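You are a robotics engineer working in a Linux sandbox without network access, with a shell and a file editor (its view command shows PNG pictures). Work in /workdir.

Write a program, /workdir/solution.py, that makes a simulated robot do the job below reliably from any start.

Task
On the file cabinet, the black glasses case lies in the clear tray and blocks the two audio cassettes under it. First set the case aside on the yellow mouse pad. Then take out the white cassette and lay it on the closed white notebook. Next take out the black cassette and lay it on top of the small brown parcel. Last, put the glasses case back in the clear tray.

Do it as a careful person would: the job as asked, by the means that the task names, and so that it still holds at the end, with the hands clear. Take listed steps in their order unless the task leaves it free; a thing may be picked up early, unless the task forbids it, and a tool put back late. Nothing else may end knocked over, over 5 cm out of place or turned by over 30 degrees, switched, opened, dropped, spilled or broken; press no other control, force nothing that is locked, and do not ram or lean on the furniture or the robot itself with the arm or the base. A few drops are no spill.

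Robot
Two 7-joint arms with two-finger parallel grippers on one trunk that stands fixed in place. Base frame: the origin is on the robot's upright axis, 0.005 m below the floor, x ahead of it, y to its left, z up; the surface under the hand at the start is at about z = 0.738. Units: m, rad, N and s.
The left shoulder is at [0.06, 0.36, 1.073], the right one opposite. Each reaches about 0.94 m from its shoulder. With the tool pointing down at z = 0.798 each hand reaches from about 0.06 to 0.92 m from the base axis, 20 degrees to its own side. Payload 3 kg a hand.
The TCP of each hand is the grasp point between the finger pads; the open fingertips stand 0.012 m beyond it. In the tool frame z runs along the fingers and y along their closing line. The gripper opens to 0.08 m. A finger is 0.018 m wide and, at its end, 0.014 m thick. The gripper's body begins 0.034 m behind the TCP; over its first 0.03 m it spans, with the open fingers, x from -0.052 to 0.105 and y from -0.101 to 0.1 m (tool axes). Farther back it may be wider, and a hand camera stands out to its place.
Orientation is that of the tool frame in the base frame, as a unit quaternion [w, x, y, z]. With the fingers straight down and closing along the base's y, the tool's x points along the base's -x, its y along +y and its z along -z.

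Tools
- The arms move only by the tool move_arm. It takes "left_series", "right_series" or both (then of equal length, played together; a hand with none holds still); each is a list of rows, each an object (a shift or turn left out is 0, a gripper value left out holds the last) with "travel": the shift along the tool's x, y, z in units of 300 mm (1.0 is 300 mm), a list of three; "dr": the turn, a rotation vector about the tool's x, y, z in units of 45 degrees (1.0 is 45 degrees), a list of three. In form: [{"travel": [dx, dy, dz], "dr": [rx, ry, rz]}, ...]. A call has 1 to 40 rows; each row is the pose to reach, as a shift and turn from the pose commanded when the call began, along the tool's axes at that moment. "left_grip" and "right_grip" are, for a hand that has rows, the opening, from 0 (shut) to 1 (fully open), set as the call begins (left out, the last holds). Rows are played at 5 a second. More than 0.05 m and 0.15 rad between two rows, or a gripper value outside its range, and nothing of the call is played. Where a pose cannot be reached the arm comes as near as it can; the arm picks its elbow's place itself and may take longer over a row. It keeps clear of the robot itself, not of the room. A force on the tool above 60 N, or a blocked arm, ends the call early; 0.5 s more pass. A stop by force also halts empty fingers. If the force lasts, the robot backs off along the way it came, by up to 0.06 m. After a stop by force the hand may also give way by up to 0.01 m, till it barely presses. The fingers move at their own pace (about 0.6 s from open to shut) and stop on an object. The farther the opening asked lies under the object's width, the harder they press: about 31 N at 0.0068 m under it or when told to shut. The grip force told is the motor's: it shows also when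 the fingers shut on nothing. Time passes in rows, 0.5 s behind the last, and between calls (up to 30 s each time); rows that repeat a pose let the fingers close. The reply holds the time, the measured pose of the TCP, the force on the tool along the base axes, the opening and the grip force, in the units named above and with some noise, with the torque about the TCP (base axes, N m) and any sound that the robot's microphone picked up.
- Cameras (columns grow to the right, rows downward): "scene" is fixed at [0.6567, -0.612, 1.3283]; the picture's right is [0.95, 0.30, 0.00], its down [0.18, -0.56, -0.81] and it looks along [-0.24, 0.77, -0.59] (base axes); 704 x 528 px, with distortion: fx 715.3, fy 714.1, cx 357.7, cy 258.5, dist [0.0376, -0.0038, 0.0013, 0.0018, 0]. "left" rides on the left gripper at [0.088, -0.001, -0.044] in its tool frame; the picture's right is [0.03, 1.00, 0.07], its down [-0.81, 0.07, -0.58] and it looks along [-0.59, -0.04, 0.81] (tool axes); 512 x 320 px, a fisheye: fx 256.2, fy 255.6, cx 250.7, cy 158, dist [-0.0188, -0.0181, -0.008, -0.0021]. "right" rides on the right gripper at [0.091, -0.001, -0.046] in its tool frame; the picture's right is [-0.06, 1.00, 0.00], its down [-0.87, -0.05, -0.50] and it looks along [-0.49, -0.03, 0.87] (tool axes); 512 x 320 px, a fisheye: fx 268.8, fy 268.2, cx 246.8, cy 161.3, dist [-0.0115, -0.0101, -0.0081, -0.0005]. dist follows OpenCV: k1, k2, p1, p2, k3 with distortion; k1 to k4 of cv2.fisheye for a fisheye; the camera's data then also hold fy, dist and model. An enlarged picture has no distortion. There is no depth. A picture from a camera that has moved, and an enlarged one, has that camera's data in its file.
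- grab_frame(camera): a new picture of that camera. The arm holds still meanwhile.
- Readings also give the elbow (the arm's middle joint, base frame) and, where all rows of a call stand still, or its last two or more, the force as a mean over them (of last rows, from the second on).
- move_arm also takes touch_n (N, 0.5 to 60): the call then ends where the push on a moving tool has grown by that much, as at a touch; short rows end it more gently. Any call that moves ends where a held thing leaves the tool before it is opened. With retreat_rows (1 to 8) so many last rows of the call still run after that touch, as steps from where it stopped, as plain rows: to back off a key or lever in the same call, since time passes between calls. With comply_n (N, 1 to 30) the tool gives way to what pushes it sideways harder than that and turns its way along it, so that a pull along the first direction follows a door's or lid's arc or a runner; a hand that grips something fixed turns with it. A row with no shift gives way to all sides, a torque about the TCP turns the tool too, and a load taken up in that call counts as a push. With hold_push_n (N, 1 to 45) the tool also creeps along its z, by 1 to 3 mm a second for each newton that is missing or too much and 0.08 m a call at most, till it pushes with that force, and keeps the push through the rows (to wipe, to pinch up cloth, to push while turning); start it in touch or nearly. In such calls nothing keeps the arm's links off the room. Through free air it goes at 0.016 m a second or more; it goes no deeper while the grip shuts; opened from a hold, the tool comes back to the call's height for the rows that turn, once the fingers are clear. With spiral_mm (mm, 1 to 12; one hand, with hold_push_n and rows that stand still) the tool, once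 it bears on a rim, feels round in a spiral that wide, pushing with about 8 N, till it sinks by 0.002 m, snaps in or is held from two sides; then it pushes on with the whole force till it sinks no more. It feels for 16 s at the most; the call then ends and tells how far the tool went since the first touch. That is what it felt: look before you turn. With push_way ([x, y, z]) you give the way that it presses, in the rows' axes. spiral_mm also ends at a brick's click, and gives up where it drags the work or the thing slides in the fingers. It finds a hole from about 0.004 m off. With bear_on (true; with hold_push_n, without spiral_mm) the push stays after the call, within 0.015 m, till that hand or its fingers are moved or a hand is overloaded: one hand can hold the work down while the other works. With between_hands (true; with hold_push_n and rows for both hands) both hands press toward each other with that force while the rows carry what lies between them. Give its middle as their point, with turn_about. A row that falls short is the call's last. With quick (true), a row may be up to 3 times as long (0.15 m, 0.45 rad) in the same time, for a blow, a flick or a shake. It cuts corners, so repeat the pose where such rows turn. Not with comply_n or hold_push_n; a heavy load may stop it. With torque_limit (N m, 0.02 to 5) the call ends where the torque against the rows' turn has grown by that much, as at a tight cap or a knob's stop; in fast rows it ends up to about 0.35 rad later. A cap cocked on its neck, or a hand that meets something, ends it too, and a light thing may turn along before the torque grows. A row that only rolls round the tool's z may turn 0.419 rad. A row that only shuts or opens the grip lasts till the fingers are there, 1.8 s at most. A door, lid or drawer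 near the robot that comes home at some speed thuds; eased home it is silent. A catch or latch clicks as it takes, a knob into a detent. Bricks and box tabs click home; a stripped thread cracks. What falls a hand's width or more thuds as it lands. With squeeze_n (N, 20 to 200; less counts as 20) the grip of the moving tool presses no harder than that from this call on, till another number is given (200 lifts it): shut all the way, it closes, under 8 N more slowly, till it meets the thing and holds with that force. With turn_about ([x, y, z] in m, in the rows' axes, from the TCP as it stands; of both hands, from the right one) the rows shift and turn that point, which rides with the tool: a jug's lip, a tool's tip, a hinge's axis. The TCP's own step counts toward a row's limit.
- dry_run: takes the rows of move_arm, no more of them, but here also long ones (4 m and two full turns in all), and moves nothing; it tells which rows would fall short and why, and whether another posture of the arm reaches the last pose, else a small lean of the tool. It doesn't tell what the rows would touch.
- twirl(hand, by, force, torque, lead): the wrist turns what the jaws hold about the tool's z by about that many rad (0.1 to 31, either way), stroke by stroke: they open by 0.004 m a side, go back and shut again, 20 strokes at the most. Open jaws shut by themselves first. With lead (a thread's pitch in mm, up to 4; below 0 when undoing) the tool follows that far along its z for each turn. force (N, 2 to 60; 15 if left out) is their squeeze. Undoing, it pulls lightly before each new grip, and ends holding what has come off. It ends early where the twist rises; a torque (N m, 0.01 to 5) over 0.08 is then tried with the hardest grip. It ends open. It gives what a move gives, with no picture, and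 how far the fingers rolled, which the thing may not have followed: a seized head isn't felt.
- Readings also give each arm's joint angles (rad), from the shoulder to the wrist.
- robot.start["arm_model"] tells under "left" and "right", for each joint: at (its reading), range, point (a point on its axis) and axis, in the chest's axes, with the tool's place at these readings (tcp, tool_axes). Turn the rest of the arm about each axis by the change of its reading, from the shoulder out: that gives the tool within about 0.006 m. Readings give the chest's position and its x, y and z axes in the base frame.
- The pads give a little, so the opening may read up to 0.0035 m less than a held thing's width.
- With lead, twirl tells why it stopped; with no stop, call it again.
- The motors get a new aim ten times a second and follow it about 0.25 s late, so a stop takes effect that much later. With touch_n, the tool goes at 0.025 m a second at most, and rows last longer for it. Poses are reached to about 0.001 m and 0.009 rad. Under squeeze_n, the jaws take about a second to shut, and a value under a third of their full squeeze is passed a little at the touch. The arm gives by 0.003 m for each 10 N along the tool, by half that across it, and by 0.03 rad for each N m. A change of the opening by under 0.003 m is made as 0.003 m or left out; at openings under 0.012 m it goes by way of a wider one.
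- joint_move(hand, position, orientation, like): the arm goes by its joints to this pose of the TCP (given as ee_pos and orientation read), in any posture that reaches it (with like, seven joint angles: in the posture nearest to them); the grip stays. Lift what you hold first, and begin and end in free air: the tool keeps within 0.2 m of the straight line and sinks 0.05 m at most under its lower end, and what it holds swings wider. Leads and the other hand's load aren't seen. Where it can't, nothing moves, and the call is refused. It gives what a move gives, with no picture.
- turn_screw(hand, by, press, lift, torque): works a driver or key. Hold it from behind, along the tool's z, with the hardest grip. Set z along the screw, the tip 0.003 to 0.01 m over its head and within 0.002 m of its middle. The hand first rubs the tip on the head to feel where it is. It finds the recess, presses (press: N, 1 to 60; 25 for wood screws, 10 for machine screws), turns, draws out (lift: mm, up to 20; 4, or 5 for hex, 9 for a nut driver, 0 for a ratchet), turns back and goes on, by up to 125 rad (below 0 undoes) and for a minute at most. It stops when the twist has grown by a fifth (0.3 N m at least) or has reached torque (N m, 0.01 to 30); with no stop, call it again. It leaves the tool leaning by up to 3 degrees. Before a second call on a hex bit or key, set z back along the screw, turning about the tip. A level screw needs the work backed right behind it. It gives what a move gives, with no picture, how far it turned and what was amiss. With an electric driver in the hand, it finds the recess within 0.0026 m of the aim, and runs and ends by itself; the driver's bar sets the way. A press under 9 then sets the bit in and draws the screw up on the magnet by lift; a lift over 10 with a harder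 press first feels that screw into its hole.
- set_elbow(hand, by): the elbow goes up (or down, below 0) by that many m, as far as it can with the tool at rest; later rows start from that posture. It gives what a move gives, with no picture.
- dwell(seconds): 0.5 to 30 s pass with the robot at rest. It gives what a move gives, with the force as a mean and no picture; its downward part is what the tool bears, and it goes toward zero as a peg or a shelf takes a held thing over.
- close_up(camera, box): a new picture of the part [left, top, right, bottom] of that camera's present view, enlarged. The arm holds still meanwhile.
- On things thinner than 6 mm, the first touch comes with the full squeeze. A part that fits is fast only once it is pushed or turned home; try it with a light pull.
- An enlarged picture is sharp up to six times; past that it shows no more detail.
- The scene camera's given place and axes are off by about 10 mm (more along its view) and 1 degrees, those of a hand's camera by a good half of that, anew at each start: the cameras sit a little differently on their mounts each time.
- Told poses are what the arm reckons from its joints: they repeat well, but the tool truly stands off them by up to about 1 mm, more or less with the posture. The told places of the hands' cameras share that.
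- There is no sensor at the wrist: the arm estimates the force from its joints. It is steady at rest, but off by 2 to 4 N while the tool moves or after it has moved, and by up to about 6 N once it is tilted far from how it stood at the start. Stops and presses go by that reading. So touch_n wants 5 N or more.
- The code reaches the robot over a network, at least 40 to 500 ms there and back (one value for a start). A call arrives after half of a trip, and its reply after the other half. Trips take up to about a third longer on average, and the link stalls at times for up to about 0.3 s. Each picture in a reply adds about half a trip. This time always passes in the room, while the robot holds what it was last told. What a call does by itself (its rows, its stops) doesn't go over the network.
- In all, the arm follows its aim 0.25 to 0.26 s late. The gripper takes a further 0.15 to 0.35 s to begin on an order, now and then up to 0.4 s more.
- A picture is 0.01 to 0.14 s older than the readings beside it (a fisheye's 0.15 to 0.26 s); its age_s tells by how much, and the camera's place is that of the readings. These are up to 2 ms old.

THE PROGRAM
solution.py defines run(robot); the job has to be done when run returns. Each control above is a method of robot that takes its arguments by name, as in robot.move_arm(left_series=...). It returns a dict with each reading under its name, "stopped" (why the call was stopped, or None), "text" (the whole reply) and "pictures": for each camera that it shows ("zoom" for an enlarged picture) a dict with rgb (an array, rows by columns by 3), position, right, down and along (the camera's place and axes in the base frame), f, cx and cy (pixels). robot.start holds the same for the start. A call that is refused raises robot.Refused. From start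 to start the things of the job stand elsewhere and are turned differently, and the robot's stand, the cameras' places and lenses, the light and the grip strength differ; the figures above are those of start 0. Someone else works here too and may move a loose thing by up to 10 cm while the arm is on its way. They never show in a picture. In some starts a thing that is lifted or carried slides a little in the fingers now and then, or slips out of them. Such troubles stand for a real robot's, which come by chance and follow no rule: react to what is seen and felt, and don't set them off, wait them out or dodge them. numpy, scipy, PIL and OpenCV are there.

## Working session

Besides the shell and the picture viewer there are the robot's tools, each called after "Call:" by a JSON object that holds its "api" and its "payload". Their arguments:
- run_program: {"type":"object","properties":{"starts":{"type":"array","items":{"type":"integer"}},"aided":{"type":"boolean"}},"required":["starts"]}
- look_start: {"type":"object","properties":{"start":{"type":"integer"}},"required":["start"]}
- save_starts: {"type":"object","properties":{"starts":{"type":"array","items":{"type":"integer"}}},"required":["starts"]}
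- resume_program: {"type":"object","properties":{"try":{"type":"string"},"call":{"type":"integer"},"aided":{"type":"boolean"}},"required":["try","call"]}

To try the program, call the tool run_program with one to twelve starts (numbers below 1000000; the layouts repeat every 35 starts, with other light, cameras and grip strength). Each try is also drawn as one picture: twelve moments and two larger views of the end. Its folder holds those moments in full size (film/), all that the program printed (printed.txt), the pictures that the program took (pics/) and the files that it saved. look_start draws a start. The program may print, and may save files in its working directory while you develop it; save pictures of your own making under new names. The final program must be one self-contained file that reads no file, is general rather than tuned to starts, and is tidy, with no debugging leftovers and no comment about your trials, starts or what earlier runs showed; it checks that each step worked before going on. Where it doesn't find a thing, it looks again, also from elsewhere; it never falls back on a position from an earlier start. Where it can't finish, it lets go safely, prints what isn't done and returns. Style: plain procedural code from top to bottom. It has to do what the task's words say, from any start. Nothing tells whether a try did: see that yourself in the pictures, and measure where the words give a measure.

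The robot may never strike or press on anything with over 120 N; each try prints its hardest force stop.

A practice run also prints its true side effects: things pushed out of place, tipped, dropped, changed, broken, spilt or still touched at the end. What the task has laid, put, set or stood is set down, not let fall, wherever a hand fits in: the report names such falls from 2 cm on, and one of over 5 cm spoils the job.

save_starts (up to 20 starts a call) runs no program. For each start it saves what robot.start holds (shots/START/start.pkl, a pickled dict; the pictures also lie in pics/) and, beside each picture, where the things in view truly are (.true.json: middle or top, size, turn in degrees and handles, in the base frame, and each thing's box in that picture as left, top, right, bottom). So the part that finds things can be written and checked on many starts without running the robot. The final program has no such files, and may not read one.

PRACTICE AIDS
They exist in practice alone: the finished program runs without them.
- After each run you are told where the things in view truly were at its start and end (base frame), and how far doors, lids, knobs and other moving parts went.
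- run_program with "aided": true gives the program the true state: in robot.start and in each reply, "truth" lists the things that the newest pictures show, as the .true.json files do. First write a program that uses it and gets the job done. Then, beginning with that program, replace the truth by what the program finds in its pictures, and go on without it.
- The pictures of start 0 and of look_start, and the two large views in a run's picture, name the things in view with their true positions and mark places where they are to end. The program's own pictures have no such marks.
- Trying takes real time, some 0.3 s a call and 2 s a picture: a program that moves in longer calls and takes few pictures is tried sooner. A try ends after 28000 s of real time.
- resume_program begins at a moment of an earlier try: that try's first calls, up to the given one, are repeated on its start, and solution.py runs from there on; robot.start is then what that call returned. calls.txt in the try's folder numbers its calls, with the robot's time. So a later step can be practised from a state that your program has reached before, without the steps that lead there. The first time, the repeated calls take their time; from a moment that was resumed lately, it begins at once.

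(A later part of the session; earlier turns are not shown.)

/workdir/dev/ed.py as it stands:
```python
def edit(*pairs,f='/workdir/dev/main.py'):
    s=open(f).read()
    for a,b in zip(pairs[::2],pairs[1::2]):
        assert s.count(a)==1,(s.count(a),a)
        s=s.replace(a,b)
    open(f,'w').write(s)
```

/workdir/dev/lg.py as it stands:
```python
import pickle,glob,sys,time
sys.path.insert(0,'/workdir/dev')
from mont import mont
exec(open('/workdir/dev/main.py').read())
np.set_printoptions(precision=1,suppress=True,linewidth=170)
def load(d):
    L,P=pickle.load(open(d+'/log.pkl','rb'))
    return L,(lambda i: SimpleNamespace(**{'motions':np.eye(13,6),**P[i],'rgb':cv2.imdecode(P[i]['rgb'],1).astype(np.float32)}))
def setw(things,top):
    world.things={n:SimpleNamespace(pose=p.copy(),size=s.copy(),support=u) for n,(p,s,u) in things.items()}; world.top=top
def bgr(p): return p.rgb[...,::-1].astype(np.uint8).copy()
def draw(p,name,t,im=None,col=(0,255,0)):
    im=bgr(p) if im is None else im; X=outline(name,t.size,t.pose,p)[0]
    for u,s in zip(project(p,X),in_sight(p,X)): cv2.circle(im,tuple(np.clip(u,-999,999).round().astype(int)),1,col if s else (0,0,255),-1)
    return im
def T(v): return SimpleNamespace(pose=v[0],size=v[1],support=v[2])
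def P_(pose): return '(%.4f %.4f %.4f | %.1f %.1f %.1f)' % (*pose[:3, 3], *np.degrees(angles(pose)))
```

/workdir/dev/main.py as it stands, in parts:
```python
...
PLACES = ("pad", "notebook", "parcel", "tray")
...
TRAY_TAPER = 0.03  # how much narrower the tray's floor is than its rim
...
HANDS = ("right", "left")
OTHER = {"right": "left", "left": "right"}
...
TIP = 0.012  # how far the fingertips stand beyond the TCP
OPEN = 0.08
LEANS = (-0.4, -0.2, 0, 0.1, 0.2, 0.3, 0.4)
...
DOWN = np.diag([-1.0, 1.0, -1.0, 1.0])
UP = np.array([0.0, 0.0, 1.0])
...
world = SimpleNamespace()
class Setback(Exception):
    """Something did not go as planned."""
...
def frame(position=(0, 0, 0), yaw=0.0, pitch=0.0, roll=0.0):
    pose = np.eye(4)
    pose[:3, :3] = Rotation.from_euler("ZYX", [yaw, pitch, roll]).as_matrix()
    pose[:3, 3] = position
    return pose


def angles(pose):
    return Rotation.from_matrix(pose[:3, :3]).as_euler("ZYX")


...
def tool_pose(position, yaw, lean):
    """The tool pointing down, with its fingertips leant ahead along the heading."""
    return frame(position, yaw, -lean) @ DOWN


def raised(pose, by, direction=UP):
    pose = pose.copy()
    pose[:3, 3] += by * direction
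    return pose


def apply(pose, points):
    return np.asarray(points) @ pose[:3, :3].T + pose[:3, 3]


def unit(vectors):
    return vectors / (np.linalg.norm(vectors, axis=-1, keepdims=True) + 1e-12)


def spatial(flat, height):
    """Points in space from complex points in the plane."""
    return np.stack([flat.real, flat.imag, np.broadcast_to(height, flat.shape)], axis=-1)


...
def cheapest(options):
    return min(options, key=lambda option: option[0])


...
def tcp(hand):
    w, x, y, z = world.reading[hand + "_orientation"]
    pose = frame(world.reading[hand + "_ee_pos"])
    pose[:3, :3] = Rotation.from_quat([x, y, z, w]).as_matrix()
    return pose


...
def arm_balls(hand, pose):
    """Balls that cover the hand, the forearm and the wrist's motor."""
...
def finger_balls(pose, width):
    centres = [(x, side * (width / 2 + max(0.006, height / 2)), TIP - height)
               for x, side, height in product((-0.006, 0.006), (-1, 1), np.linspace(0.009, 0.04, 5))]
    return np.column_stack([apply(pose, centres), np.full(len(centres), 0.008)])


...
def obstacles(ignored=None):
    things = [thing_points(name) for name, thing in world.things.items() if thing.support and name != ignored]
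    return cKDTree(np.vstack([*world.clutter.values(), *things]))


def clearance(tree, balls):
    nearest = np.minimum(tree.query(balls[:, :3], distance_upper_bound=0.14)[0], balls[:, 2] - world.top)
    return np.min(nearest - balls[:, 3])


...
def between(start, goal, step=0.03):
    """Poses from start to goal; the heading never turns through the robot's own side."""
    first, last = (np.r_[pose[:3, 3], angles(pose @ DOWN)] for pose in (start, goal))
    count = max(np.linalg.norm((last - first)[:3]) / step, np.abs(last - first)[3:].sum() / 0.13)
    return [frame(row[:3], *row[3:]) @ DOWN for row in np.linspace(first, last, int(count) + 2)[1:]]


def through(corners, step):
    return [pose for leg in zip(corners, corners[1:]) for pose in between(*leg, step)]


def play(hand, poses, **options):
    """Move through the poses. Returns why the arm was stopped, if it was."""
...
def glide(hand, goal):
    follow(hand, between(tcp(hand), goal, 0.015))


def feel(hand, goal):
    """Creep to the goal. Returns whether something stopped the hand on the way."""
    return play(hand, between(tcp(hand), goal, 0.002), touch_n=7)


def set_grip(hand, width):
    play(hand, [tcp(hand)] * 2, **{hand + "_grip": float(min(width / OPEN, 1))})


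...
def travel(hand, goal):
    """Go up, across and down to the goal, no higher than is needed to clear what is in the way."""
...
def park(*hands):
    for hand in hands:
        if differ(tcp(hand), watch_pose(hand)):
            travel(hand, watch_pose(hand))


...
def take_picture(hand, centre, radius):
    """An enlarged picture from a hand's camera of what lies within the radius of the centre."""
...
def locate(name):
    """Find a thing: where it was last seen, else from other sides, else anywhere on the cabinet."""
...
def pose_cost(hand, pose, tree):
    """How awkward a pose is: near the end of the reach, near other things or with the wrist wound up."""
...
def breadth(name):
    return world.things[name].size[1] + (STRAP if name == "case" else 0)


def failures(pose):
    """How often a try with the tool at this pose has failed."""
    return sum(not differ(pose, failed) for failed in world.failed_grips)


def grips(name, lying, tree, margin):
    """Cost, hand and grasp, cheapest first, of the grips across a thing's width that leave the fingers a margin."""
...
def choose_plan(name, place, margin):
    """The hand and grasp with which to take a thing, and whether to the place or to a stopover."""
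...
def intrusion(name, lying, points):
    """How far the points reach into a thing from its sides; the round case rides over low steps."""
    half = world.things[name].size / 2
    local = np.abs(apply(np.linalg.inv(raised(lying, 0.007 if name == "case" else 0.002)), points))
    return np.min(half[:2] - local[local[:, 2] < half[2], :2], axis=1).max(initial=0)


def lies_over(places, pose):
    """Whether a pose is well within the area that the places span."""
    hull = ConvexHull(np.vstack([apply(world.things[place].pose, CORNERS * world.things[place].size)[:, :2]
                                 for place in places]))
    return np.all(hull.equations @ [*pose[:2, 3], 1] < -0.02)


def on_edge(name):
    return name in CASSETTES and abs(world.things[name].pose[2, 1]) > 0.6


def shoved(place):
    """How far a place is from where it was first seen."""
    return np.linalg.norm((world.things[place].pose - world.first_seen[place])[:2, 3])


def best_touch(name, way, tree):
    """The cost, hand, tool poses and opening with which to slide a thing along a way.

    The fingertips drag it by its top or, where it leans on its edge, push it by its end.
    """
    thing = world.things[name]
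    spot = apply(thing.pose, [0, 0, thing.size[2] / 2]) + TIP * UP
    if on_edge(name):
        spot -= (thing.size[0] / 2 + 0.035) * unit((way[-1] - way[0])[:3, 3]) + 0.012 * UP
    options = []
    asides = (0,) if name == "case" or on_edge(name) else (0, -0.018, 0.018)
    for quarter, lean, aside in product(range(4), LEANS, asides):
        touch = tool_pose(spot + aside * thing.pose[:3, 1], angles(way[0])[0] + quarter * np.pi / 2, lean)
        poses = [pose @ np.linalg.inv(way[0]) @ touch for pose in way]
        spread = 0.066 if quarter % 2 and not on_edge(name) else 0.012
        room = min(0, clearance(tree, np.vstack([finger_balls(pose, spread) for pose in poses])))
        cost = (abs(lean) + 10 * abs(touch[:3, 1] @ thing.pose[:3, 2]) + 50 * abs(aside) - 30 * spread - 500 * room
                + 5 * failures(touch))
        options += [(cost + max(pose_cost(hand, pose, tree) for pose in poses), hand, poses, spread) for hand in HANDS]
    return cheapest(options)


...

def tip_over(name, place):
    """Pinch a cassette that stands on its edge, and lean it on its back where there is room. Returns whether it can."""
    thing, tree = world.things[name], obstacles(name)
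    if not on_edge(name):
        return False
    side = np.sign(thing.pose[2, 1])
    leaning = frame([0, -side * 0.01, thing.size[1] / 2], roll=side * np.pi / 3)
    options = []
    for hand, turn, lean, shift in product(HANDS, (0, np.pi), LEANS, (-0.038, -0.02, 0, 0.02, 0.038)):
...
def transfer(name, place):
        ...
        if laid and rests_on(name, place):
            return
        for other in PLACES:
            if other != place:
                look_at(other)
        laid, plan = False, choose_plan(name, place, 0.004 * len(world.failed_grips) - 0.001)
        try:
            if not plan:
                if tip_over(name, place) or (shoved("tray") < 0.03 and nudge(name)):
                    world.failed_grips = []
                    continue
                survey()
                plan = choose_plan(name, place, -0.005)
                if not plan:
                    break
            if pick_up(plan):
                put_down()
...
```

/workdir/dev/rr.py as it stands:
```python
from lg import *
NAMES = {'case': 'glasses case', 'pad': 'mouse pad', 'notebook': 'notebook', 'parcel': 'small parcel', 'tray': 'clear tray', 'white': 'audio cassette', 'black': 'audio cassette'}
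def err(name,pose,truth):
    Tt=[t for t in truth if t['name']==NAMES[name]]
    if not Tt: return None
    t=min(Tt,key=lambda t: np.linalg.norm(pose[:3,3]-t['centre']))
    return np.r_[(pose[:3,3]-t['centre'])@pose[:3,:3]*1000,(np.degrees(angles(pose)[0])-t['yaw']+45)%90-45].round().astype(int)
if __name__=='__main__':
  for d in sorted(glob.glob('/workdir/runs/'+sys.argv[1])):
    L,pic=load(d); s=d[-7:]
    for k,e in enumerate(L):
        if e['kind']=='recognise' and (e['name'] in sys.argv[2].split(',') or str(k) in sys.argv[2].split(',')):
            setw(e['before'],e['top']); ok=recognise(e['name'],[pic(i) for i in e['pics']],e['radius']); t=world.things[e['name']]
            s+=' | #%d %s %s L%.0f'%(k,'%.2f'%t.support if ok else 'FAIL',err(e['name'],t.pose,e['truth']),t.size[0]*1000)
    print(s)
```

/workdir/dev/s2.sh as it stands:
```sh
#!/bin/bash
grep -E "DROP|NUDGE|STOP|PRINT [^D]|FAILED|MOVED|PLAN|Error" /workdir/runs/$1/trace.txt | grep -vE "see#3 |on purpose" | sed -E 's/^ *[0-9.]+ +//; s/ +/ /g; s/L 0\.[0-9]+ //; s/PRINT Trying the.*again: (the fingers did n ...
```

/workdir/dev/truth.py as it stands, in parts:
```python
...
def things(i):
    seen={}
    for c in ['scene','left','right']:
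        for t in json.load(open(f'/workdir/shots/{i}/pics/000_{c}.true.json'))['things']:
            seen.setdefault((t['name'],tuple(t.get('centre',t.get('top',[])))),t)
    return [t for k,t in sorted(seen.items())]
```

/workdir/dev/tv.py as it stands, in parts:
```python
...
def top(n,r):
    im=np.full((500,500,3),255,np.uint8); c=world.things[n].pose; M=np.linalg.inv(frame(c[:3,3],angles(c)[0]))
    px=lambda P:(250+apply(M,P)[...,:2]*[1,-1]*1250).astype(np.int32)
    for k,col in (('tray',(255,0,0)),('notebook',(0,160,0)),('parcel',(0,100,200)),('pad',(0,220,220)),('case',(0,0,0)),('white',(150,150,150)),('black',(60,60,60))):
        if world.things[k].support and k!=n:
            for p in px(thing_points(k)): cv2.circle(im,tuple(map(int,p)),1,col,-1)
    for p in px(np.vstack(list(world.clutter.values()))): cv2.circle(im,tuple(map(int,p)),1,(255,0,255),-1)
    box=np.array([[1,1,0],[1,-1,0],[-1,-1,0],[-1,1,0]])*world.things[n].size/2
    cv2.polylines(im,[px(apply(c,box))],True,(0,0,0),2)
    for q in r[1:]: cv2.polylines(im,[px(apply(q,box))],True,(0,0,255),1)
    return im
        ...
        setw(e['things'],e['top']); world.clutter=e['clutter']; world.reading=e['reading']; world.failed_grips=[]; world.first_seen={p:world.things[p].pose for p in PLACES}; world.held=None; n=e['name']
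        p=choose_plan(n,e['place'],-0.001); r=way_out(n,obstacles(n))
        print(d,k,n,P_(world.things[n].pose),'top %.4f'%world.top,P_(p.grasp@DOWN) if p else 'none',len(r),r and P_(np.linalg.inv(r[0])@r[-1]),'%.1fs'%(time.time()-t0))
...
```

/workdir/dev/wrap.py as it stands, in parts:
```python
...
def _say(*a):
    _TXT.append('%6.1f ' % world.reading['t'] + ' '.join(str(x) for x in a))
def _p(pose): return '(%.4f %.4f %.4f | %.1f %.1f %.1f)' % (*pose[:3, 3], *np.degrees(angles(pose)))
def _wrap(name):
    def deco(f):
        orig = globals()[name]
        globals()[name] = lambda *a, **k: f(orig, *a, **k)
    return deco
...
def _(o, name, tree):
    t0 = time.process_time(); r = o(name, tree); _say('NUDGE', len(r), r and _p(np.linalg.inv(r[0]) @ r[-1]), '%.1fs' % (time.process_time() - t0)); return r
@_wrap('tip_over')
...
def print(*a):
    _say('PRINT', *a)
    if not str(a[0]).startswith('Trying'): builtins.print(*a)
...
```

```bash
cd /workdir/dev && python3 - <<'EOF'
s=open('main.py').read()
a=s.index('def best_touch('); b=s.index('def tip_over(')
new='''def is_push(way):
    """Whether a way runs along the thing's length, so that it can be pushed by its end."""
    shift = unit((way[-1] - way[0])[:3, 3])
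    return all(abs(shift @ pose[:3, 0]) > 0.95 for pose in way)


def best_touch(name, way, pushed, tree):
    """The cost, hand, tool poses and opening with which to push a thing by its end, or drag it by its top."""
    thing = world.things[name]
    middle, across, normal = (thing.pose[:3, axis] for axis in (3, 1, 2))
    behind = way[0][:3, 0] * np.sign((way[0] - way[-1])[:3, 3] @ way[0][:3, 0])
    options = []
    for quarter, lean, aside in product(range(4), LEANS, (0,) if name == "case" or pushed else (0, -0.018, 0.018)):
        lengthwise = quarter % 2
        if pushed:
            spot = middle + (thing.size[0] / 2 + 0.016 + 0.018 * lengthwise) * behind - 0.01 * on_edge(name) * UP
            spread, unsteady = 0.012 if lengthwise else 0.024, lengthwise != on_edge(name)
        else:
            spot = middle + thing.size[2] / 2 * normal + aside * across
            spread, unsteady = 0.066 if lengthwise else 0.012, 1 - lengthwise + 6 * abs(thing.pose[2, 1 - lengthwise])
        touch = tool_pose(spot + TIP * UP, angles(way[0])[0] + quarter * np.pi / 2, lean)
        poses = [pose @ np.linalg.inv(way[0]) @ touch for pose in way]
        room = min(0, clearance(tree, np.vstack([finger_balls(pose, spread) for pose in poses])))
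        cost = abs(lean) + 1.6 * unsteady + 50 * abs(aside) - 1000 * room + 5 * failures(touch)
        options += [(cost + max(pose_cost(hand, pose, tree) for pose in poses), hand, poses, spread) for hand in HANDS]
    return cheapest(options)


def way_into_the_open(name, level, rise, tree):
    """The easiest way by which a thing that lies about flat gets to where the fingers fit round it."""
    thing = world.things[name]
    near = tree.data[np.abs(tree.data[:, 2] - thing.pose[2, 3]) < rise + thing.size[2]]
    leeway = 0.052 - max(shoved("tray"), shoved("notebook"))  # what lies under a dragged thing may slide along
    moves = []
    for length, heading, turn in product(np.geomspace(0.008, 0.15, 12), range(0, 360, 15), (0, -0.5, 0.5, -1, 1)):
        shift = spatial(length * np.exp(1j * np.radians(heading)), 0)
        way = [level @ frame(share * shift, share * turn) for share in np.linspace(0, 1, 7)]
        moves.append((10 * length + 0.8 * abs(turn) + 200 * max(0, length - leeway), way, False))
        if is_push(way) and length > 0.02 + 0.1 * abs(turn):
            moves.append((5 * length + 1.5 * abs(turn) + 3 * abs(unit(shift)[1]), way, True))
    best = np.inf, [], False
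    for effort, way, pushed in sorted(moves, key=lambda move: move[0]):
        if effort >= best[0]:
            break
        end = way[-1] if lies_over(["notebook"], way[-1]) else raised(way[-1], -2 * rise)
        if intrusion(name, end, near) > 0.002 or not lies_over(PLACES, end):
            continue
        scrape = max(intrusion(name, pose, near) for pose in way)
        for cost, _, _ in grips(name, end, tree, 0.004)[:1] if scrape < 0.015 else []:
            cost += effort + 100 * scrape
            if cost < best[0]:
                best = cheapest([best, (cost + best_touch(name, way[::3], pushed, tree)[0] / 2, way, pushed)])
    return best[1:]


def way_out(name, tree):
    """The level poses through which to slide a thing that can't be gripped, and whether to push it."""
    thing, tray = world.things[name], world.things["tray"]
    middle, normal = thing.pose[:3, 3], thing.pose[:3, 2]
    rise = np.abs(thing.pose[2, :2]) @ [thing.size[0], 0 if name == "case" else thing.size[1]] / 2
    level = frame(middle + rise * UP, angles(thing.pose)[0])
    if on_edge(name):  # lengthwise, till its middle is past the prop
        props = cKDTree(tree.data[tree.data[:, 2] > middle[2], :2])
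        ends = [level @ frame([shift, 0, 0]) for shift in sorted(np.linspace(-0.15, 0.15, 31), key=abs)]
        ends = [end for room, end in product((0.05, 0.035), ends)
                if props.query(end[:2, 3])[0] > room and lies_over(PLACES, end)]
        return [level, ends[0]] if ends else [], True
    if normal[2] < 0.94:  # downhill, off whatever it leans on
        return [level, raised(level, 0.035, unit(normal * [1, 1, 0]))], False
    if lies_over(["tray"], level):  # a twist between the walls centres it
        opposed = tray.pose[:3, 0] @ level[:3, 0] < 0
        centred = raised(tray.pose, (level - tray.pose)[2, 3]) @ frame(yaw=np.pi * opposed)
        centred = raised(centred, np.clip((level - centred)[:3, 3] @ centred[:3, 0], -0.025, 0.025), centred[:3, 0])
        twist = (tray.size[1] - TRAY_TAPER - breadth(name)) / thing.size[0]
        return [level, centred @ frame(yaw=np.copysign(twist, centred[:3, 1] @ level[:3, 0])), centred], False
    way, pushed = way_into_the_open(name, level, rise, tree)
    if not way and shoved("notebook") < 0.025:  # make room by moving the notebook a little
        away = level[:3, 1] * np.sign(level[:3, 1] @ (middle - tray.pose[:3, 3]))
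        way = [level, raised(level, 0.02, away)]
    return way, pushed


# ---------------------------------------------------------------- handling

def touch_down(hand, pose, spread, beyond):
    """Bring the fingertips down to a pose, or a little beyond, by touch. Returns how much higher they stopped."""
    park(OTHER[hand])
    travel(hand, raised(pose, 0.06))
    set_grip(hand, spread)
    feel(hand, raised(pose, -beyond))
    excess = (tcp(hand) - pose)[2, 3]
    if abs(excess) > 0.008:
        world.failed_grips.append(pose)
        raise Setback("the fingertips did not come down where they should")
    return excess


def draw_off_wall(name):
    """Centre a cassette in the tray, with one finger on it and one outside the wall. Returns whether it can."""
    thing, tray, tree = world.things[name], world.things["tray"], obstacles(name)
    along, across, level = apply(np.linalg.inv(tray.pose) @ thing.pose, [0, 0, thing.size[2] / 2])
    if name == "case" or thing.pose[2, 2] < 0.94 or abs(across) < 0.004 or not lies_over(["tray"], thing.pose):
        return False
    spot = [along, -np.sign(across) * (tray.size[1] / 2 + 0.005 - OPEN / 2), level + TIP]
    poses = [tray.pose @ tool_pose(spot, turn, lean) for turn, lean in product((0, np.pi), LEANS)]
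    cost, hand, pose = cheapest((pose_cost(hand, pose, tree) + 5 * (pose[2, 2] + failures(pose)), hand, pose)
                                for hand, pose in product(HANDS, poses))
    if cost == np.inf or len(world.failed_grips) > 3:
        return False
    touch_down(hand, pose, OPEN, 0.01)
    drawn = raised(tcp(hand), -across / 2, tray.pose[:3, 1])
    play(hand, [tcp(hand)] * 3 + between(tcp(hand), drawn, 0.002), hold_push_n=6)
    set_grip(hand, OPEN - 0.005 - abs(across))
    glide(hand, raised(tcp(hand), 0.08))
    return True


def nudge(name):
    """Slide a thing out of a tight spot. Returns whether there was a way."""
    thing, tree = world.things[name], obstacles(name)
    way, pushed = way_out(name, tree)
    if not way or (shoved("tray") > 0.03 and not pushed):
        return False
    cost, hand, poses, spread = best_touch(name, way, pushed, tree)
    if cost == np.inf:
        return False
    excess = touch_down(hand, poses[0], spread, 0 if pushed else 0.01)
    if pushed:  # the fingers came down a little behind it
        poses.append(raised(poses[-1], 0.008, unit((way[-1] - way[0])[:3, 3])))
    pressure = {"touch_n": 7} if pushed else {"hold_push_n": 6}
    play(hand, [raised(pose, excess) for pose in through(poses, 0.002)], **pressure)
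    glide(hand, raised(tcp(hand), 0.08))
    set_grip(hand, OPEN)
    thing.pose = way[-1] @ np.linalg.inv(way[0]) @ thing.pose
    return True


'''
open('main.py','w').write(s[:a]+new+s[b:])
from ed import edit
edit('''(shoved("tray") < 0.03 and nudge(name)):''','''draw_off_wall(name) or nudge(name):''')
edit('''r = o(name, tree); _say('NUDGE', len(r), r and _p(np.linalg.inv(r[0]) @ r[-1]), '%.1fs' % (time.process_time() - t0)); return r''',
'''r, u = o(name, tree); _say('NUDGE', len(r), r and _p(np.linalg.inv(r[0]) @ r[-1]), 'push' if u else 'drag', '%.1fs' % (time.process_time() - t0)); return r, u
@_wrap('draw_off_wall')
def _(o, name):
    was = _p(np.linalg.inv(world.things['tray'].pose) @ world.things[name].pose); r = o(name)
    if r: _say('NUDGE drawn', was)
    return r''',f='wrap.py')
EOF
cat > wa.py <<'EOF'
from rr import *
import re
seen=set()
for d in sorted(sum((glob.glob('/workdir/runs/'+a) for a in sys.argv[1:]),[])):
    ks=[int(x) for x in re.findall(r'PLAN#(\d+) NONE',open(d+'/trace.txt').read())]
    if not ks: continue
    L,pic=load(d)
    for k in ks:
        e=L[k]; t0=time.time(); n=e['name']
        setw(e['things'],e['top']); world.clutter=e['clutter']; world.reading=e['reading']; world.failed_grips=[]; world.first_seen={p:world.things[p].pose for p in PLACES}; world.held=None
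        q=world.things[n].pose; key=(d.split('start')[1],n)
        if key in seen or q[2,2]<0.94 or lies_over(['tray'],q): continue
        seen.add(key)
        p=choose_plan(n,e['place'],-0.001)
        if p: print(d[14:],k,n,'plan'); continue
        r,u=way_out(n,obstacles(n)); m=r and np.linalg.inv(r[0])@r[-1]
        print(d[14:],k,n,'tilt',np.degrees(angles(q))[1:].round(),len(r),r and ((m[:2,3]*1000).round(),round(np.degrees(angles(m)[0]))),'push' if u else 'drag',r and '%.1f %.3f'%best_touch(n,r,u,obstacles(n))[::3],'%.0fs'%(time.time()-t0),flush=True)
EOF
sed -i 's/r=way_out(n,obstacles(n))/r=way_out(n,obstacles(n))[0]/' tv.py
awk 'length>120{print FILENAME": "FNR}' main.py; (python3 wa.py '023*' '026*' '035*' > ../tmp/o1 2>&1 &  python3 wa.py '034*' > ../tmp/o2 2>&1; wait); cat ../tmp/o1 ../tmp/o2 | sed 's/array//; s/_start/:/'
```

```text
023:71 34 white tilt [-1. -0.] 7 (([-85.,  23.]), 0) push 2.2 0.012 6s
023:71 59 black tilt [-1. -0.] 7 (([-29.,   8.]), 29) drag 0.1 0.066 14s
023:72 34 white tilt [  1. -16.] 7 (([ 20., -34.]), 0) drag 0.1 0.066 3s
023:73 22 case tilt [2. 0.] 7 (([145., -39.]), 0) push 1.8 0.012 2s
023:75 26 case tilt [-0.  0.] 7 (([52.,  0.]), 0) drag 0.1 0.066 3s
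023:75 46 white tilt [-1.  3.] 7 (([150.,   0.]), 0) push 5.2 0.024 3s
023:79 34 white tilt [-1.  3.] 2 (([ -0., -20.]), 0) drag 0.1 0.066 3s
026:74 46 white tilt [ -0. -15.] 7 (([  0., -40.]), 0) drag 0.1 0.066 2s
026:75 75 black tilt [-0. -0.] 7 (([-17.,  -5.]), 57) drag 1.7 0.012 7s
026:79 75 black tilt [-1.  4.] 2 (([  0., -20.]), 0) drag 1.6 0.066 4s
035:109 42 white tilt [-0. -0.] 7 (([ 10., -38.]), 0) drag 0.0 0.066 11s
035:109 75 black tilt [0. 0.] 7 (([15., 26.]), -57) drag 0.8 0.066 37s
035:110 42 white tilt [-0.  3.] 7 (([150.,   0.]), 0) push 5.5 0.024 3s
035:114 54 white tilt [-0. -0.] 2 (([  0., -20.]), 0) drag 1.7 0.012 3s
035:116 63 black tilt [-0.  0.] 7 (([ 0., 23.]), 29) drag 5.2 0.066 10s
035:117 42 white tilt [ -1. -10.] 7 (([  0., -67.]), 0) drag 0.2 0.066 8s
035:119 22 case tilt [-0.  8.] 7 (([67.,  0.]), 0) push 0.1 0.024 2s
035:119 50 white tilt [ -2. -13.] 7 (([ 10., -38.]), 0) drag 0.3 0.066 8s
035:119 82 black tilt [-1.  0.] 7 (([15., 26.]), 57) drag 3.0 0.066 16s
034:106 157 white tilt [-7. 15.] 2 (([ -0., -20.]), 0) drag 6.9 0.066 1s
034:109 44 white tilt [ -0. -13.] 7 (([ 26., -45.]), 0) drag 0.1 0.066 4s
034:109 72 black tilt [-2. -1.] 7 (([-9., 15.]), 57) drag 5.9 0.012 10s
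034:114 42 white tilt [ -3. -12.] 7 (([ 13., -50.]), 0) drag 0.5 0.066 5s
034:115 42 white tilt [-0.  3.] 2 (([ -0., -20.]), 0) drag 0.2 0.066 3s
034:116 63 black tilt [0. 1.] 7 (([ 0., 30.]), 29) drag 4.7 0.066 9s
034:117 42 white tilt [-0. -0.] 7 (([-115.,    0.]), 0) push 2.2 0.012 3s
034:117 203 black tilt [-14. -14.] 7 (([ 85., -23.]), -29) push 1.4 0.024 8s
034:118 48 white tilt [-0.  3.] 7 (([  8., -29.]), 29) drag 4.0 0.066 35s
034:118 91 black tilt [0. 0.] 7 (([-7.,  7.]), 29) drag 0.9 0.066 32s
034:119 22 case tilt [-0.  9.] 7 (([52., -0.]), 0) drag 0.1 0.066 4s
```

```bash
cd /workdir/dev && cp main.py main_v9.py && sed -i 's/500,500,3/400,400,3/; s/250+apply/200+apply/; s/\*1250/*700/' tv.py && python3 tv.py 026_start79:75 035_start114:54 034_start115:42 | cut -c1-120
```

```text
026_start79 75 black (0.7497 0.0927 0.7375 | -153.5 -0.8 4.3) top 0.7278 none 2 (0.0000 -0.0200 0.0000 | -0.0 0.0 0.0) 4
035_start114 54 white (0.7028 0.0782 0.7342 | -125.7 -0.4 -0.2) top 0.7273 none 2 (0.0000 -0.0200 0.0000 | 0.0 0.0 0.0) 
034_start115 42 white (0.7588 -0.1119 0.7396 | -143.2 -0.1 3.5) top 0.7327 none 2 (-0.0000 -0.0200 0.0000 | -0.0 0.0 0.0
```

View /workdir/tmp/a.png

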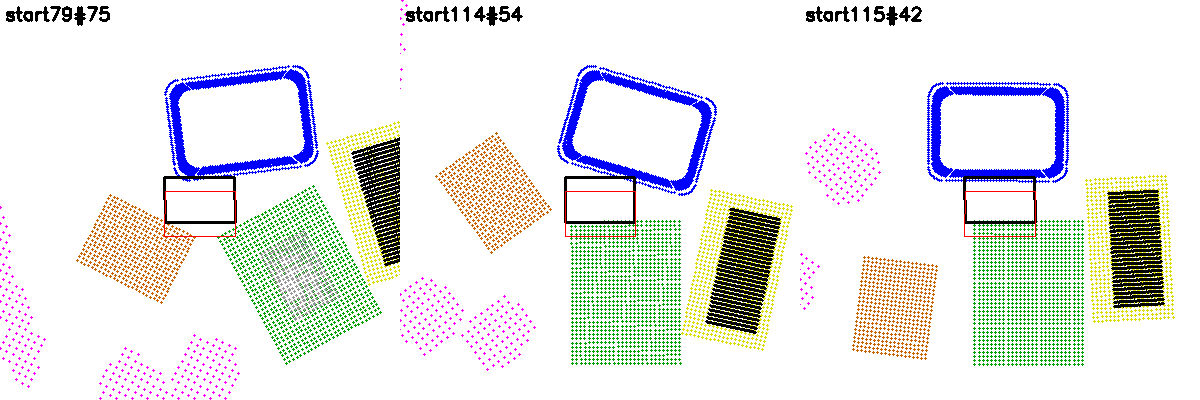

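```bash
cd /workdir/dev && (cat main.py wrap.py; echo "RESUME=('035_start114',111)"; printf "def experiment():\n    transfer('black','parcel')\n") > ../solution.py
```

```text
(no output)
```

Call:
{"api": "resume_program", "payload": {"try": "035_start114", "call": 419, "aided": true}}

```text
start 114: the program ran to its end; ended at 728 s after 77 calls; force stops 2, the hardest at 60 N; side effects: none; picture: runs/036_start114/film.png
truly, at the start (base frame, m): glasses case middle [0.755, -0.026, 0.778], turned -137.0 degrees; mouse pad middle [0.507, -0.024, 0.729], turned -47.0 degrees; audio cassette middle [0.755, -0.026, 0.753], turned -137.0 degrees; notebook middle [0.576, 0.127, 0.734], turned -125.0 degrees; audio cassette middle [0.755, -0.026, 0.742], turned -137.0 degrees; small parcel middle [0.799, 0.196, 0.758], turned 0.0 degrees; clear tray middle [0.756, -0.025, 0.752], turned -47.0 degrees; supplement bottle middle [0.633, 0.305, 0.781], turned 92.0 degrees; supplement bottle middle [0.713, 0.373, 0.775], turned 110.0 degrees; writing pad middle [0.727, -0.07, 0.73], turned -47.0 degrees
truly, at the end (base frame, m): glasses case middle [0.501, -0.029, 0.751], turned 132.0 degrees; mouse pad middle [0.507, -0.024, 0.729], turned -47.0 degrees; audio cassette middle [0.56, 0.137, 0.746], turned 145.0 degrees; notebook middle [0.561, 0.139, 0.734], turned -126.0 degrees; audio cassette middle [0.833, 0.191, 0.793], turned -174.0 degrees; small parcel middle [0.832, 0.191, 0.758], turned 5.0 degrees; clear tray middle [0.747, -0.035, 0.752], turned -50.0 degrees; fabric bundle middle [0.313, 0.763, 1.151], turned -49.0 degrees; fabric bundle middle [0.313, 0.765, 1.131], turned -46.0 degrees; fabric bundle middle [0.312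, 0.765, 1.111], turned -47.0 degrees
```

```bash
cd /workdir/dev && sed -E 's/^ *[0-9.]+ +//; s/ +/ /g' ../runs/036*/trace.txt | grep -vE "see#.* (pad|parcel|notebook) " | cut -c1-130 | head -30
```

```text
see#2 black FAILED (0.7586 0.0185 0.7419 | -141.3 -0.9 0.3) L 0.100 ERR [1 0 0] yaw -0 tilt 0
see#3 black 0.99 (0.7591 0.0181 0.7407 | -141.1 0.5 0.1) L 0.100 ERR [ 0 1 -1] yaw -0 tilt 0
see#7 tray 0.79 (0.7448 -0.0305 0.7508 | 38.7 0.0 0.0) L 0.204 ERR [ 1 1 -1] yaw -0 tilt 0
PLAN#8 NONE black call 32
feel [ 0.8 -0.2 12.2] the force on th
NUDGE drawn (0.0416 0.0290 -0.0101 | -179.8 0.5 0.1)
see#9 black 0.99 (0.7779 -0.0030 0.7415 | -140.7 -0.6 -0.5) L 0.100 MOVED 0.028 ERR [-1 -1 -1] yaw 0 tilt 0
see#13 tray 0.83 (0.7491 -0.0369 0.7508 | 39.3 0.0 0.0) L 0.204 ERR [ 1 1 -1] yaw 0 tilt 0
PLAN#14 black parcel left call 49 (0.0000 0.0000 0.0107 | 180.0 -11.5 0.0) cost 0.63 0.01 room 0.012 0.048 finger 0.0004 0.2s
see#15 black 0.99 (0.7781 -0.0039 0.7412 | -140.8 -0.8 0.2) L 0.100 ERR [ 0 0 -1] yaw 0 tilt 0
feel [0.3 0.6 0.9] 
feel [-0.4 0.9 0.7] 
grip 0.0631 of 0.0640 force 33.3 call 59
carry height 0.090
aim#17 0.97 (0.0013 -0.0014 0.0003 | 0.0 0.1 -0.4) w 0.0631 ERR [0 0 0] yaw -1 tilt 1
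feel [-0.1 0.4 10.5] the force on th
see#18 black 0.99 (0.8329 0.1911 0.7938 | -174.4 -0.5 -0.2) L 0.100 ERR [0 0 1] yaw -0 tilt 0
cpu 18.270117175
```

```bash
cd /workdir/dev && (cat main.py wrap.py; echo "RESUME=('035_start110',42)"; printf "def experiment():\n    transfer('white','notebook')\n") > ../solution.py
```

```text
(no output)
```

Call:
{"api": "resume_program", "payload": {"try": "035_start110", "call": 190, "aided": true}}

```text
start 110: the program ran to its end; ended at 385 s after 73 calls; force stops 0; side effects: none; picture: runs/037_start110/film.png
truly, at the start (base frame, m): glasses case middle [0.676, -0.169, 0.79], turned 176.0 degrees; mouse pad middle [0.422, 0.114, 0.743], turned 48.0 degrees; audio cassette middle [0.676, -0.169, 0.765], turned 176.0 degrees; notebook middle [0.679, 0.058, 0.748], turned -177.0 degrees; audio cassette middle [0.676, -0.169, 0.754], turned 176.0 degrees; small parcel middle [0.867, -0.009, 0.771], turned -71.0 degrees; clear tray middle [0.674, -0.169, 0.764], turned -94.0 degrees; writing pad middle [0.625, -0.178, 0.743], turned -94.0 degrees; junior shampoo bottle flip lid middle [0.89, -0.206, 0.941], turned to -0.0 degrees (shut 0.0, open 150.0); junior shampoo bottle middle [0.89, -0.206, 0.838], turned 137.0 degrees; bundle of envelopes middle [0.566, -0.693, 0.795], turned -102.0 degrees
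truly, at the end (base frame, m): glasses case middle [0.429, 0.109, 0.763], turned -132.0 degrees; mouse pad middle [0.422, 0.114, 0.743], turned 48.0 degrees; audio cassette middle [0.675, 0.06, 0.76], turned -88.0 degrees; notebook middle [0.68, 0.06, 0.748], turned -178.0 degrees; audio cassette middle [0.674, -0.173, 0.754], turned 179.0 degrees; small parcel middle [0.867, -0.009, 0.771], turned -71.0 degrees; clear tray middle [0.673, -0.175, 0.764], turned -90.0 degrees
truly, parts that move: junior shampoo bottle flip lid turns from 0 (shut) to 150 (open) degrees: -0 at the start, -0 to -0 on the way, -0 at the end
```

```bash
cd /workdir/dev && sed -E 's/^ *[0-9.]+ +//; s/ +/ /g' ../runs/037*/trace.txt | grep -vE "see#.* (pad|parcel) " | cut -c1-130 | head -30; grep -B3 "STOP" ../runs/035_start114/trace.txt | cut -c1-120; grep -iE "force on the tool" ../runs/035_start109/calls.txt | head -3 | cut -c1-200
```

```text
see#2 white 0.99 (0.6838 -0.0714 0.7484 | -178.4 -0.3 2.9) L 0.100 ERR [ 0 -2 -1] yaw 1 tilt 3
see#3 notebook 0.98 (0.6751 0.0604 0.7473 | -87.5 0.0 0.0) L 0.197 ERR [-1 -5 -1] yaw 1 tilt 0
see#6 tray 0.83 (0.6733 -0.1703 0.7646 | -2.9 0.0 0.0) L 0.194 ERR [-1 2 1] yaw 0 tilt 0
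PLAN#7 NONE white call 26
NUDGE 7 (0.1500 0.0000 0.0000 | -0.0 0.0 0.0) push 2.3s
feel [ 0.1 -0.3 0. ] 
see#8 white 0.99 (0.5325 -0.0756 0.7475 | -178.1 -0.2 3.4) L 0.100 ERR [-1 0 -1] yaw -0 tilt 4
see#9 notebook 0.99 (0.6752 0.0609 0.7473 | -87.6 0.0 0.0) L 0.197 ERR [-1 -5 -1] yaw 0 tilt 0
see#12 tray 0.80 (0.6719 -0.1737 0.7646 | -0.5 0.0 0.0) L 0.193 ERR [-1 1 1] yaw -1 tilt 0
PLAN#13 white notebook right call 45 (0.0000 0.0000 0.0095 | 180.0 0.0 0.0) cost 0.03 0.09 room 0.030 0.028 finger 0.0025 0.2s
see#14 white 0.99 (0.5330 -0.0757 0.7475 | -178.1 -0.0 3.7) L 0.100 ERR [-1 0 -1] yaw -0 tilt 4
feel [-0.1 -0. -0.1] 
feel [-0. 0.2 0.7] 
grip 0.0632 of 0.0640 force 30.7 call 55
carry height 0.051
see#15 notebook 0.92 (0.6764 0.0615 0.7473 | -86.7 0.0 0.0) L 0.196 ERR [-2 -3 -1] yaw 1 tilt 0
aim#16 0.96 (-0.0005 -0.0003 0.0014 | 0.0 -0.2 0.5) w 0.0632 ERR [0 0 0] yaw -1 tilt 0
feel [ 0.7 0.7 11.9] the force on th
see#17 white 1.00 (0.6751 0.0608 0.7587 | -87.8 0.2 -0.1) L 0.100 ERR [-1 0 -1] yaw 0 tilt 0
see#18 notebook 0.98 (0.6751 0.0607 0.7473 | -87.6 0.0 0.0) L 0.197 ERR [-1 -5 -1] yaw 0 tilt 0
cpu 14.704310405
 343.0 PLAN#60 NONE white call 243
 343.0 NUDGE 8 (-0.0447 0.0258 0.0000 | -57.3 0.0 0.0) 4.1s
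 362.5   feel [ 0.3 -0.  11.8]  the force on th
 362.5   STOP call 247 stopped in row 12 (left hand): the force on the tool passed its limit  []
 365.3   STOP call 248 stopped in row 1 (left hand): the force on the tool passed its limit a []
```

```bash
cd /workdir/dev && sed -n '245,250p' ../runs/035_start114/calls.txt | cut -c1-220; sed -n '/PLAN#54/,/PLAN#72/p' ../runs/035_start114/trace.txt | grep -E "PLAN|NUDGE|MOVED|STOP|PRINT" | sed -E 's/^ *[0-9.]+ +//; s/ +/ /g' | cut -c1-140; grep -c . ../runs/035_start109/calls.txt; grep -E "60|limit" ../runs/035_start109/calls.txt | grep -v "^ *[0-9]*60\b" | grep -i "stop\|limit" | grep -v touch_n | head -5 | cut -c1-200; ./s2.sh 035_start109 | grep -B1 -A2 NUDGE; python3 tv.py 035_start114:60 035_start109:75 > /dev/null
```

```text
245 355.3 s move_arm
246 362.5 s move_arm
247 365.3 s move_arm
248 366.0 s move_arm
249 366.9 s move_arm
250 369.1 s move_arm
PLAN#54 NONE white call 226
NUDGE 2 (0.0000 -0.0200 0.0000 | 0.0 0.0 0.0) 2.1s
see#56 notebook 0.99 (0.5601 0.1353 0.7336 | -35.6 0.0 0.0) L 0.198 MOVED 0.017 ERR [-1 -2 0] yaw 0 tilt 0
PLAN#60 NONE white call 243
NUDGE 8 (-0.0447 0.0258 0.0000 | -57.3 0.0 0.0) 4.1s
STOP call 247 stopped in row 12 (left hand): the force on the tool passed its limit []
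STOP call 248 stopped in row 1 (left hand): the force on the tool passed its limit a []
PRINT Trying the white cassette again: stopped in row 1 (left hand): the force on the tool passed its limit at 60 N (the readings are from a
PLAN#66 NONE white call 263
NUDGE 8 (-0.0447 0.0258 0.0000 | -57.3 0.0 0.0) 3.7s
see#67 white 0.96 (0.6991 0.1039 0.7339 | -128.0 0.3 -0.2) L 0.100 MOVED 0.036 ERR [0 0 1] yaw -0 tilt 0
see#70 parcel 0.98 (0.8320 0.1912 0.7573 | 5.1 0.0 0.0) L 0.128 MOVED 0.023 ERR [ 0 0 -1] yaw 0 tilt 0
PLAN#72 NONE white call 282
513
PLAN#42 NONE white call 192
NUDGE 8 (-.010 -.038 .000 | .0 .0 .0) 
PLAN#48 white notebook left call 209 (.000 .000 .009 | 180.0 .0 .0)  room .016 .017 finger .003 
STOP call 219  10 (left hand): the held thing left the tool; the comma []
--
PLAN#75 NONE black call 315
NUDGE 8 (.011 .020 .000 | 57.3 .0 .0) 
PLAN#81 black parcel left call 333 (.015 .000 .010 | .0 11.5 .0)  room .003 .048 finger .001 
DROP black call 344
--
PLAN#95 NONE black call 380
NUDGE 8 (-.029 .007 .000 | 28.6 .0 .0) 
PLAN#101 black parcel right call 397 (.000 .000 .010 | 180.0 -11.5 .0)  room .015 .048 finger .005 
PLAN#114 case tray right call 448 (.000 -.005 .002 | 180.0 .0 .0)  room .032 .018 finger .006 
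```

View /workdir/tmp/a.png

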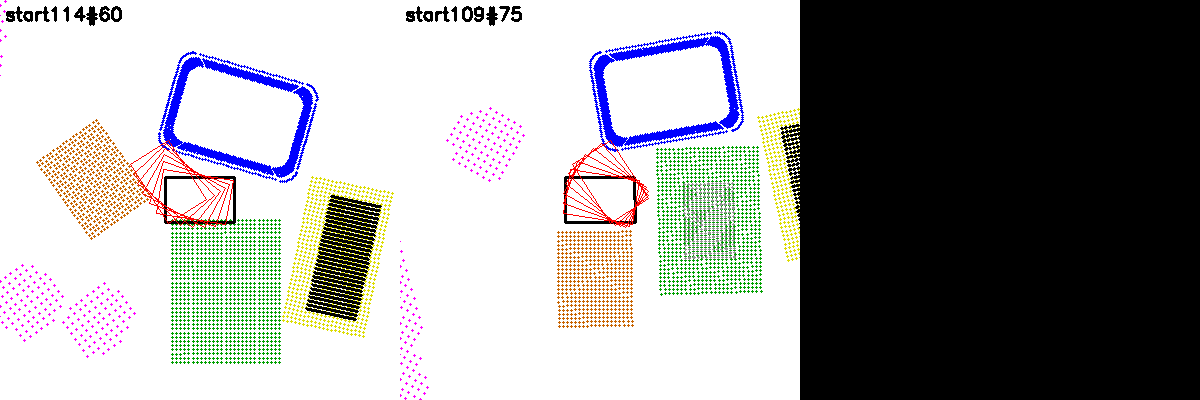

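```bash
cd /workdir/dev && ls ../runs/035_start109 ../runs/033_start73 | head -20; cat > rm.py <<'EOF'
from rr import *
for a in sys.argv[1:]:
    d,k=a.split(':'); L,pic=load('/workdir/runs/'+d); e=L[int(k)]; n=e['name']
    setw(e['things'],e['top']); world.clutter=e['clutter']; world.reading=e['reading']; world.failed_grips=[]; world.first_seen={p:world.things[p].pose for p in PLACES}; world.held=None
    tree=obstacles(n); r,u=way_out(n,tree); c,h,P,s=best_touch(n,r,u,tree)
    print(a,P_(np.linalg.inv(r[0])@r[-1]),u,h,s,P_(P[0]@DOWN),np.array([clearance(tree,arm_balls(h,p))*1000 for p in P]).round())
EOF
python3 rm.py 035_start114:60 035_start109:75 035_start116:63 034_start109:72 035_start119:82; grep -E "feel" ../runs/035_start109/trace.txt | grep -E "\] +[a-z]" | sed -E 's/ +/ /g'
```

```text
../runs/033_start73:
calls.txt
film
film.png
log.pkl
pics
printed.txt
solution.py
trace.txt

../runs/035_start109:
calls.txt
film
film.png
log.pkl
pics
printed.txt
solution.py
trace.txt
035_start114:60 (-0.0447 0.0258 0.0000 | -57.3 0.0 0.0) False left 0.066 (0.6880 0.0895 0.7511 | -35.6 0.0 0.0) [-3. -3. -3. -1.  4. 11.  8.]
035_start109:75 (0.0152 0.0263 0.0000 | -57.3 0.0 0.0) False right 0.066 (0.7494 0.0156 0.7458 | 119.7 -5.7 0.0) [11. 13. 16. 18. 15. 12.  6.]
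035_start116:63 (0.0000 0.0232 0.0000 | 28.6 0.0 0.0) False left 0.066 (0.6631 0.1882 0.7594 | -49.5 0.0 0.0) [-7. -4. -2. -0. -2. -3. -3.]
034_start109:72 (-0.0089 0.0154 0.0000 | 57.3 0.0 0.0) False right 0.012 (0.7774 -0.0191 0.7447 | 25.5 -11.5 -0.0) [-6. -6. -3.  2.  9. 16. 15.]
035_start119:82 (0.0152 0.0263 0.0000 | 57.3 0.0 0.0) False left 0.066 (0.7195 0.1768 0.7484 | -62.1 0.0 0.0) [ 8.  8.  8.  4. -1. -3. -3.]
 192.1 feel [ 0.5 0.2 21.1] the force on th
 290.9 feel [ 0.5 -0.2 11.1] the force on th
 374.9 feel [ 0.1 -0.8 11.6] the force on th
 495.4 feel [-0.2 -0.3 10.9] the force on th
 569.9 feel [-0.8 0.6 3.5] the force on th
 572.5 feel [-0.7 1.3 8.6] the force on th
 609.9 feel [ 0.8 0.7 13.9] the force on th
 661.8 feel [ 0.1 0.4 10.8] the force on th
 769.0 feel [ 0.2 -0. 16.2] the force on th
```

```bash
cd /workdir/dev && python3 - <<'EOF'
from ed import edit
edit('''    pressure = {"touch_n": 7} if pushed else {"hold_push_n": 6}
    play(hand, [raised(pose, excess) for pose in through(poses, 0.002)], **pressure)
''','''    play(hand, [raised(pose, excess) for pose in through(poses, 0.002)], **(TOUCH if pushed else DRAG))
''',''', hold_push_n=6)''',''', **DRAG)''',''', touch_n=7)''',''', **TOUCH)''',
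'''OPEN = 0.08
''','''OPEN = 0.08
TOUCH = {"touch_n": 7}
DRAG = {"hold_push_n": 6, "touch_n": 25}
''')
EOF
(cat main.py wrap.py; echo "RESUME=('035_start114',60)"; cat <<'EOF'
@_wrap('play')
def _(o, hand, poses, **k):
    r = o(hand, poses, **k)
    if 'hold_push_n' in k: _say('DRAG', len(poses), world.reading['text'].split('left_ee_pos')[0], world.reading[hand + '_force'], world.reading[hand + '_moment'], _p(tcp(hand) @ DOWN), _p(poses[0] @ DOWN), _p(poses[-1] @ DOWN), world.reading[hand + '_joint angles']); take_picture(OTHER[hand], tcp(hand)[:3, 3], 0.15)
    return r
def experiment():
    nudge('white'); locate('white')
EOF
) > ../solution.py
```

```text
(no output)
```

Call:
{"api": "resume_program", "payload": {"try": "035_start114", "call": 243, "aided": true}}

```text
start 114: the program ran to its end; ended at 367 s after 11 calls; force stops 1, the hardest at 87 N; side effects: audio cassette was let fall 4 cm into its place; picture: runs/038_start114/film.png
truly, at the start (base frame, m): glasses case middle [0.755, -0.026, 0.778], turned -137.0 degrees; mouse pad middle [0.507, -0.024, 0.729], turned -47.0 degrees; audio cassette middle [0.755, -0.026, 0.753], turned -137.0 degrees; notebook middle [0.576, 0.127, 0.734], turned -125.0 degrees; audio cassette middle [0.755, -0.026, 0.742], turned -137.0 degrees; small parcel middle [0.799, 0.196, 0.758], turned 0.0 degrees; clear tray middle [0.756, -0.025, 0.752], turned -47.0 degrees; supplement bottle middle [0.633, 0.305, 0.781], turned 92.0 degrees; supplement bottle middle [0.713, 0.373, 0.775], turned 110.0 degrees; writing pad middle [0.727, -0.07, 0.73], turned -47.0 degrees
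truly, at the end (base frame, m): glasses case middle [0.501, -0.029, 0.751], turned 132.0 degrees; mouse pad middle [0.507, -0.024, 0.729], turned -47.0 degrees; audio cassette middle [0.688, 0.089, 0.733], turned -126.0 degrees; notebook middle [0.562, 0.137, 0.734], turned -126.0 degrees; audio cassette middle [0.751, -0.027, 0.742], turned -141.0 degrees; small parcel middle [0.802, 0.196, 0.758], turned 0.0 degrees; clear tray middle [0.752, -0.026, 0.752], turned -51.0 degrees; writing pad middle [0.726, -0.07, 0.73], turned -48.0 degrees; supplement bottle middle [0.633, 0.305, 0.781], turned 92.0 degrees; supplement bottle middle [0.713, 0.373, 0.775], turned 110.0 degrees; file cabinet top drawer top [0.667, 0.076, 0.728], turned -137.0 degrees
```

```bash
cd /workdir/dev && sed -E 's/^ *[0-9.]+ +//; s/ +/ /g' ../runs/038*/trace.txt | cut -c1-420 | head -20; ls ../runs/038*/pics | tail
```

```text
NUDGE 7 (-0.0447 0.0258 0.0000 | -57.3 0.0 0.0) drag 3.5s
feel [ 0.3 -1.1 11.7] the force on th
DRAG 30 t: 362.9
 [-4.8, -1.0, 3.4] [0.36, -0.66, -0.14] (0.6926 0.0908 0.7535 | -38.6 -0.1 -0.2) (0.6896 0.0902 0.7528 | -37.5 0.0 0.0) (0.7350 0.1108 0.7528 | -92.9 0.0 0.0) [0.26, 0.892, 0.161, 1.587, -0.192, 0.679, -0.162]
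see#0 white 0.98 (0.6877 0.0890 0.7344 | -125.6 -0.0 -0.8) L 0.100 MOVED 0.052 ERR [0 0 1] yaw 0 tilt 0
cpu 5.216387708
279_right.json
279_right.png
280_left.json
280_left.png
286_zoom.json
286_zoom.png
289_zoom.json
289_zoom.png
290_zoom.json
290_zoom.png
```

```bash
cd /workdir/runs/038_start114 && python3 -c "
import cv2
a=cv2.imread('pics/286_zoom.png'); print(a.shape); cv2.imwrite('/workdir/tmp/a.png',cv2.resize(a[::-1,::-1],None,fx=1.6,fy=1.6))"; tail -12 calls.txt; ls film
```

```text
(512, 512, 3)
243 344.1 s close_up
244 344.2 s grab_frame
245 344.3 s grab_frame
246 353.1 s move_arm
247 354.4 s move_arm
248 361.8 s move_arm
249 362.9 s move_arm
250 363.0 s close_up
251 365.2 s move_arm
252 366.5 s move_arm
253 366.6 s close_up
254 366.7 s close_up
00_0s.png
01_23s.png
02_52s.png
03_73s.png
04_94s.png
05_114s.png
06_148s.png
07_175s.png
08_212s.png
09_257s.png
10_321s.png
11_367s.png
```

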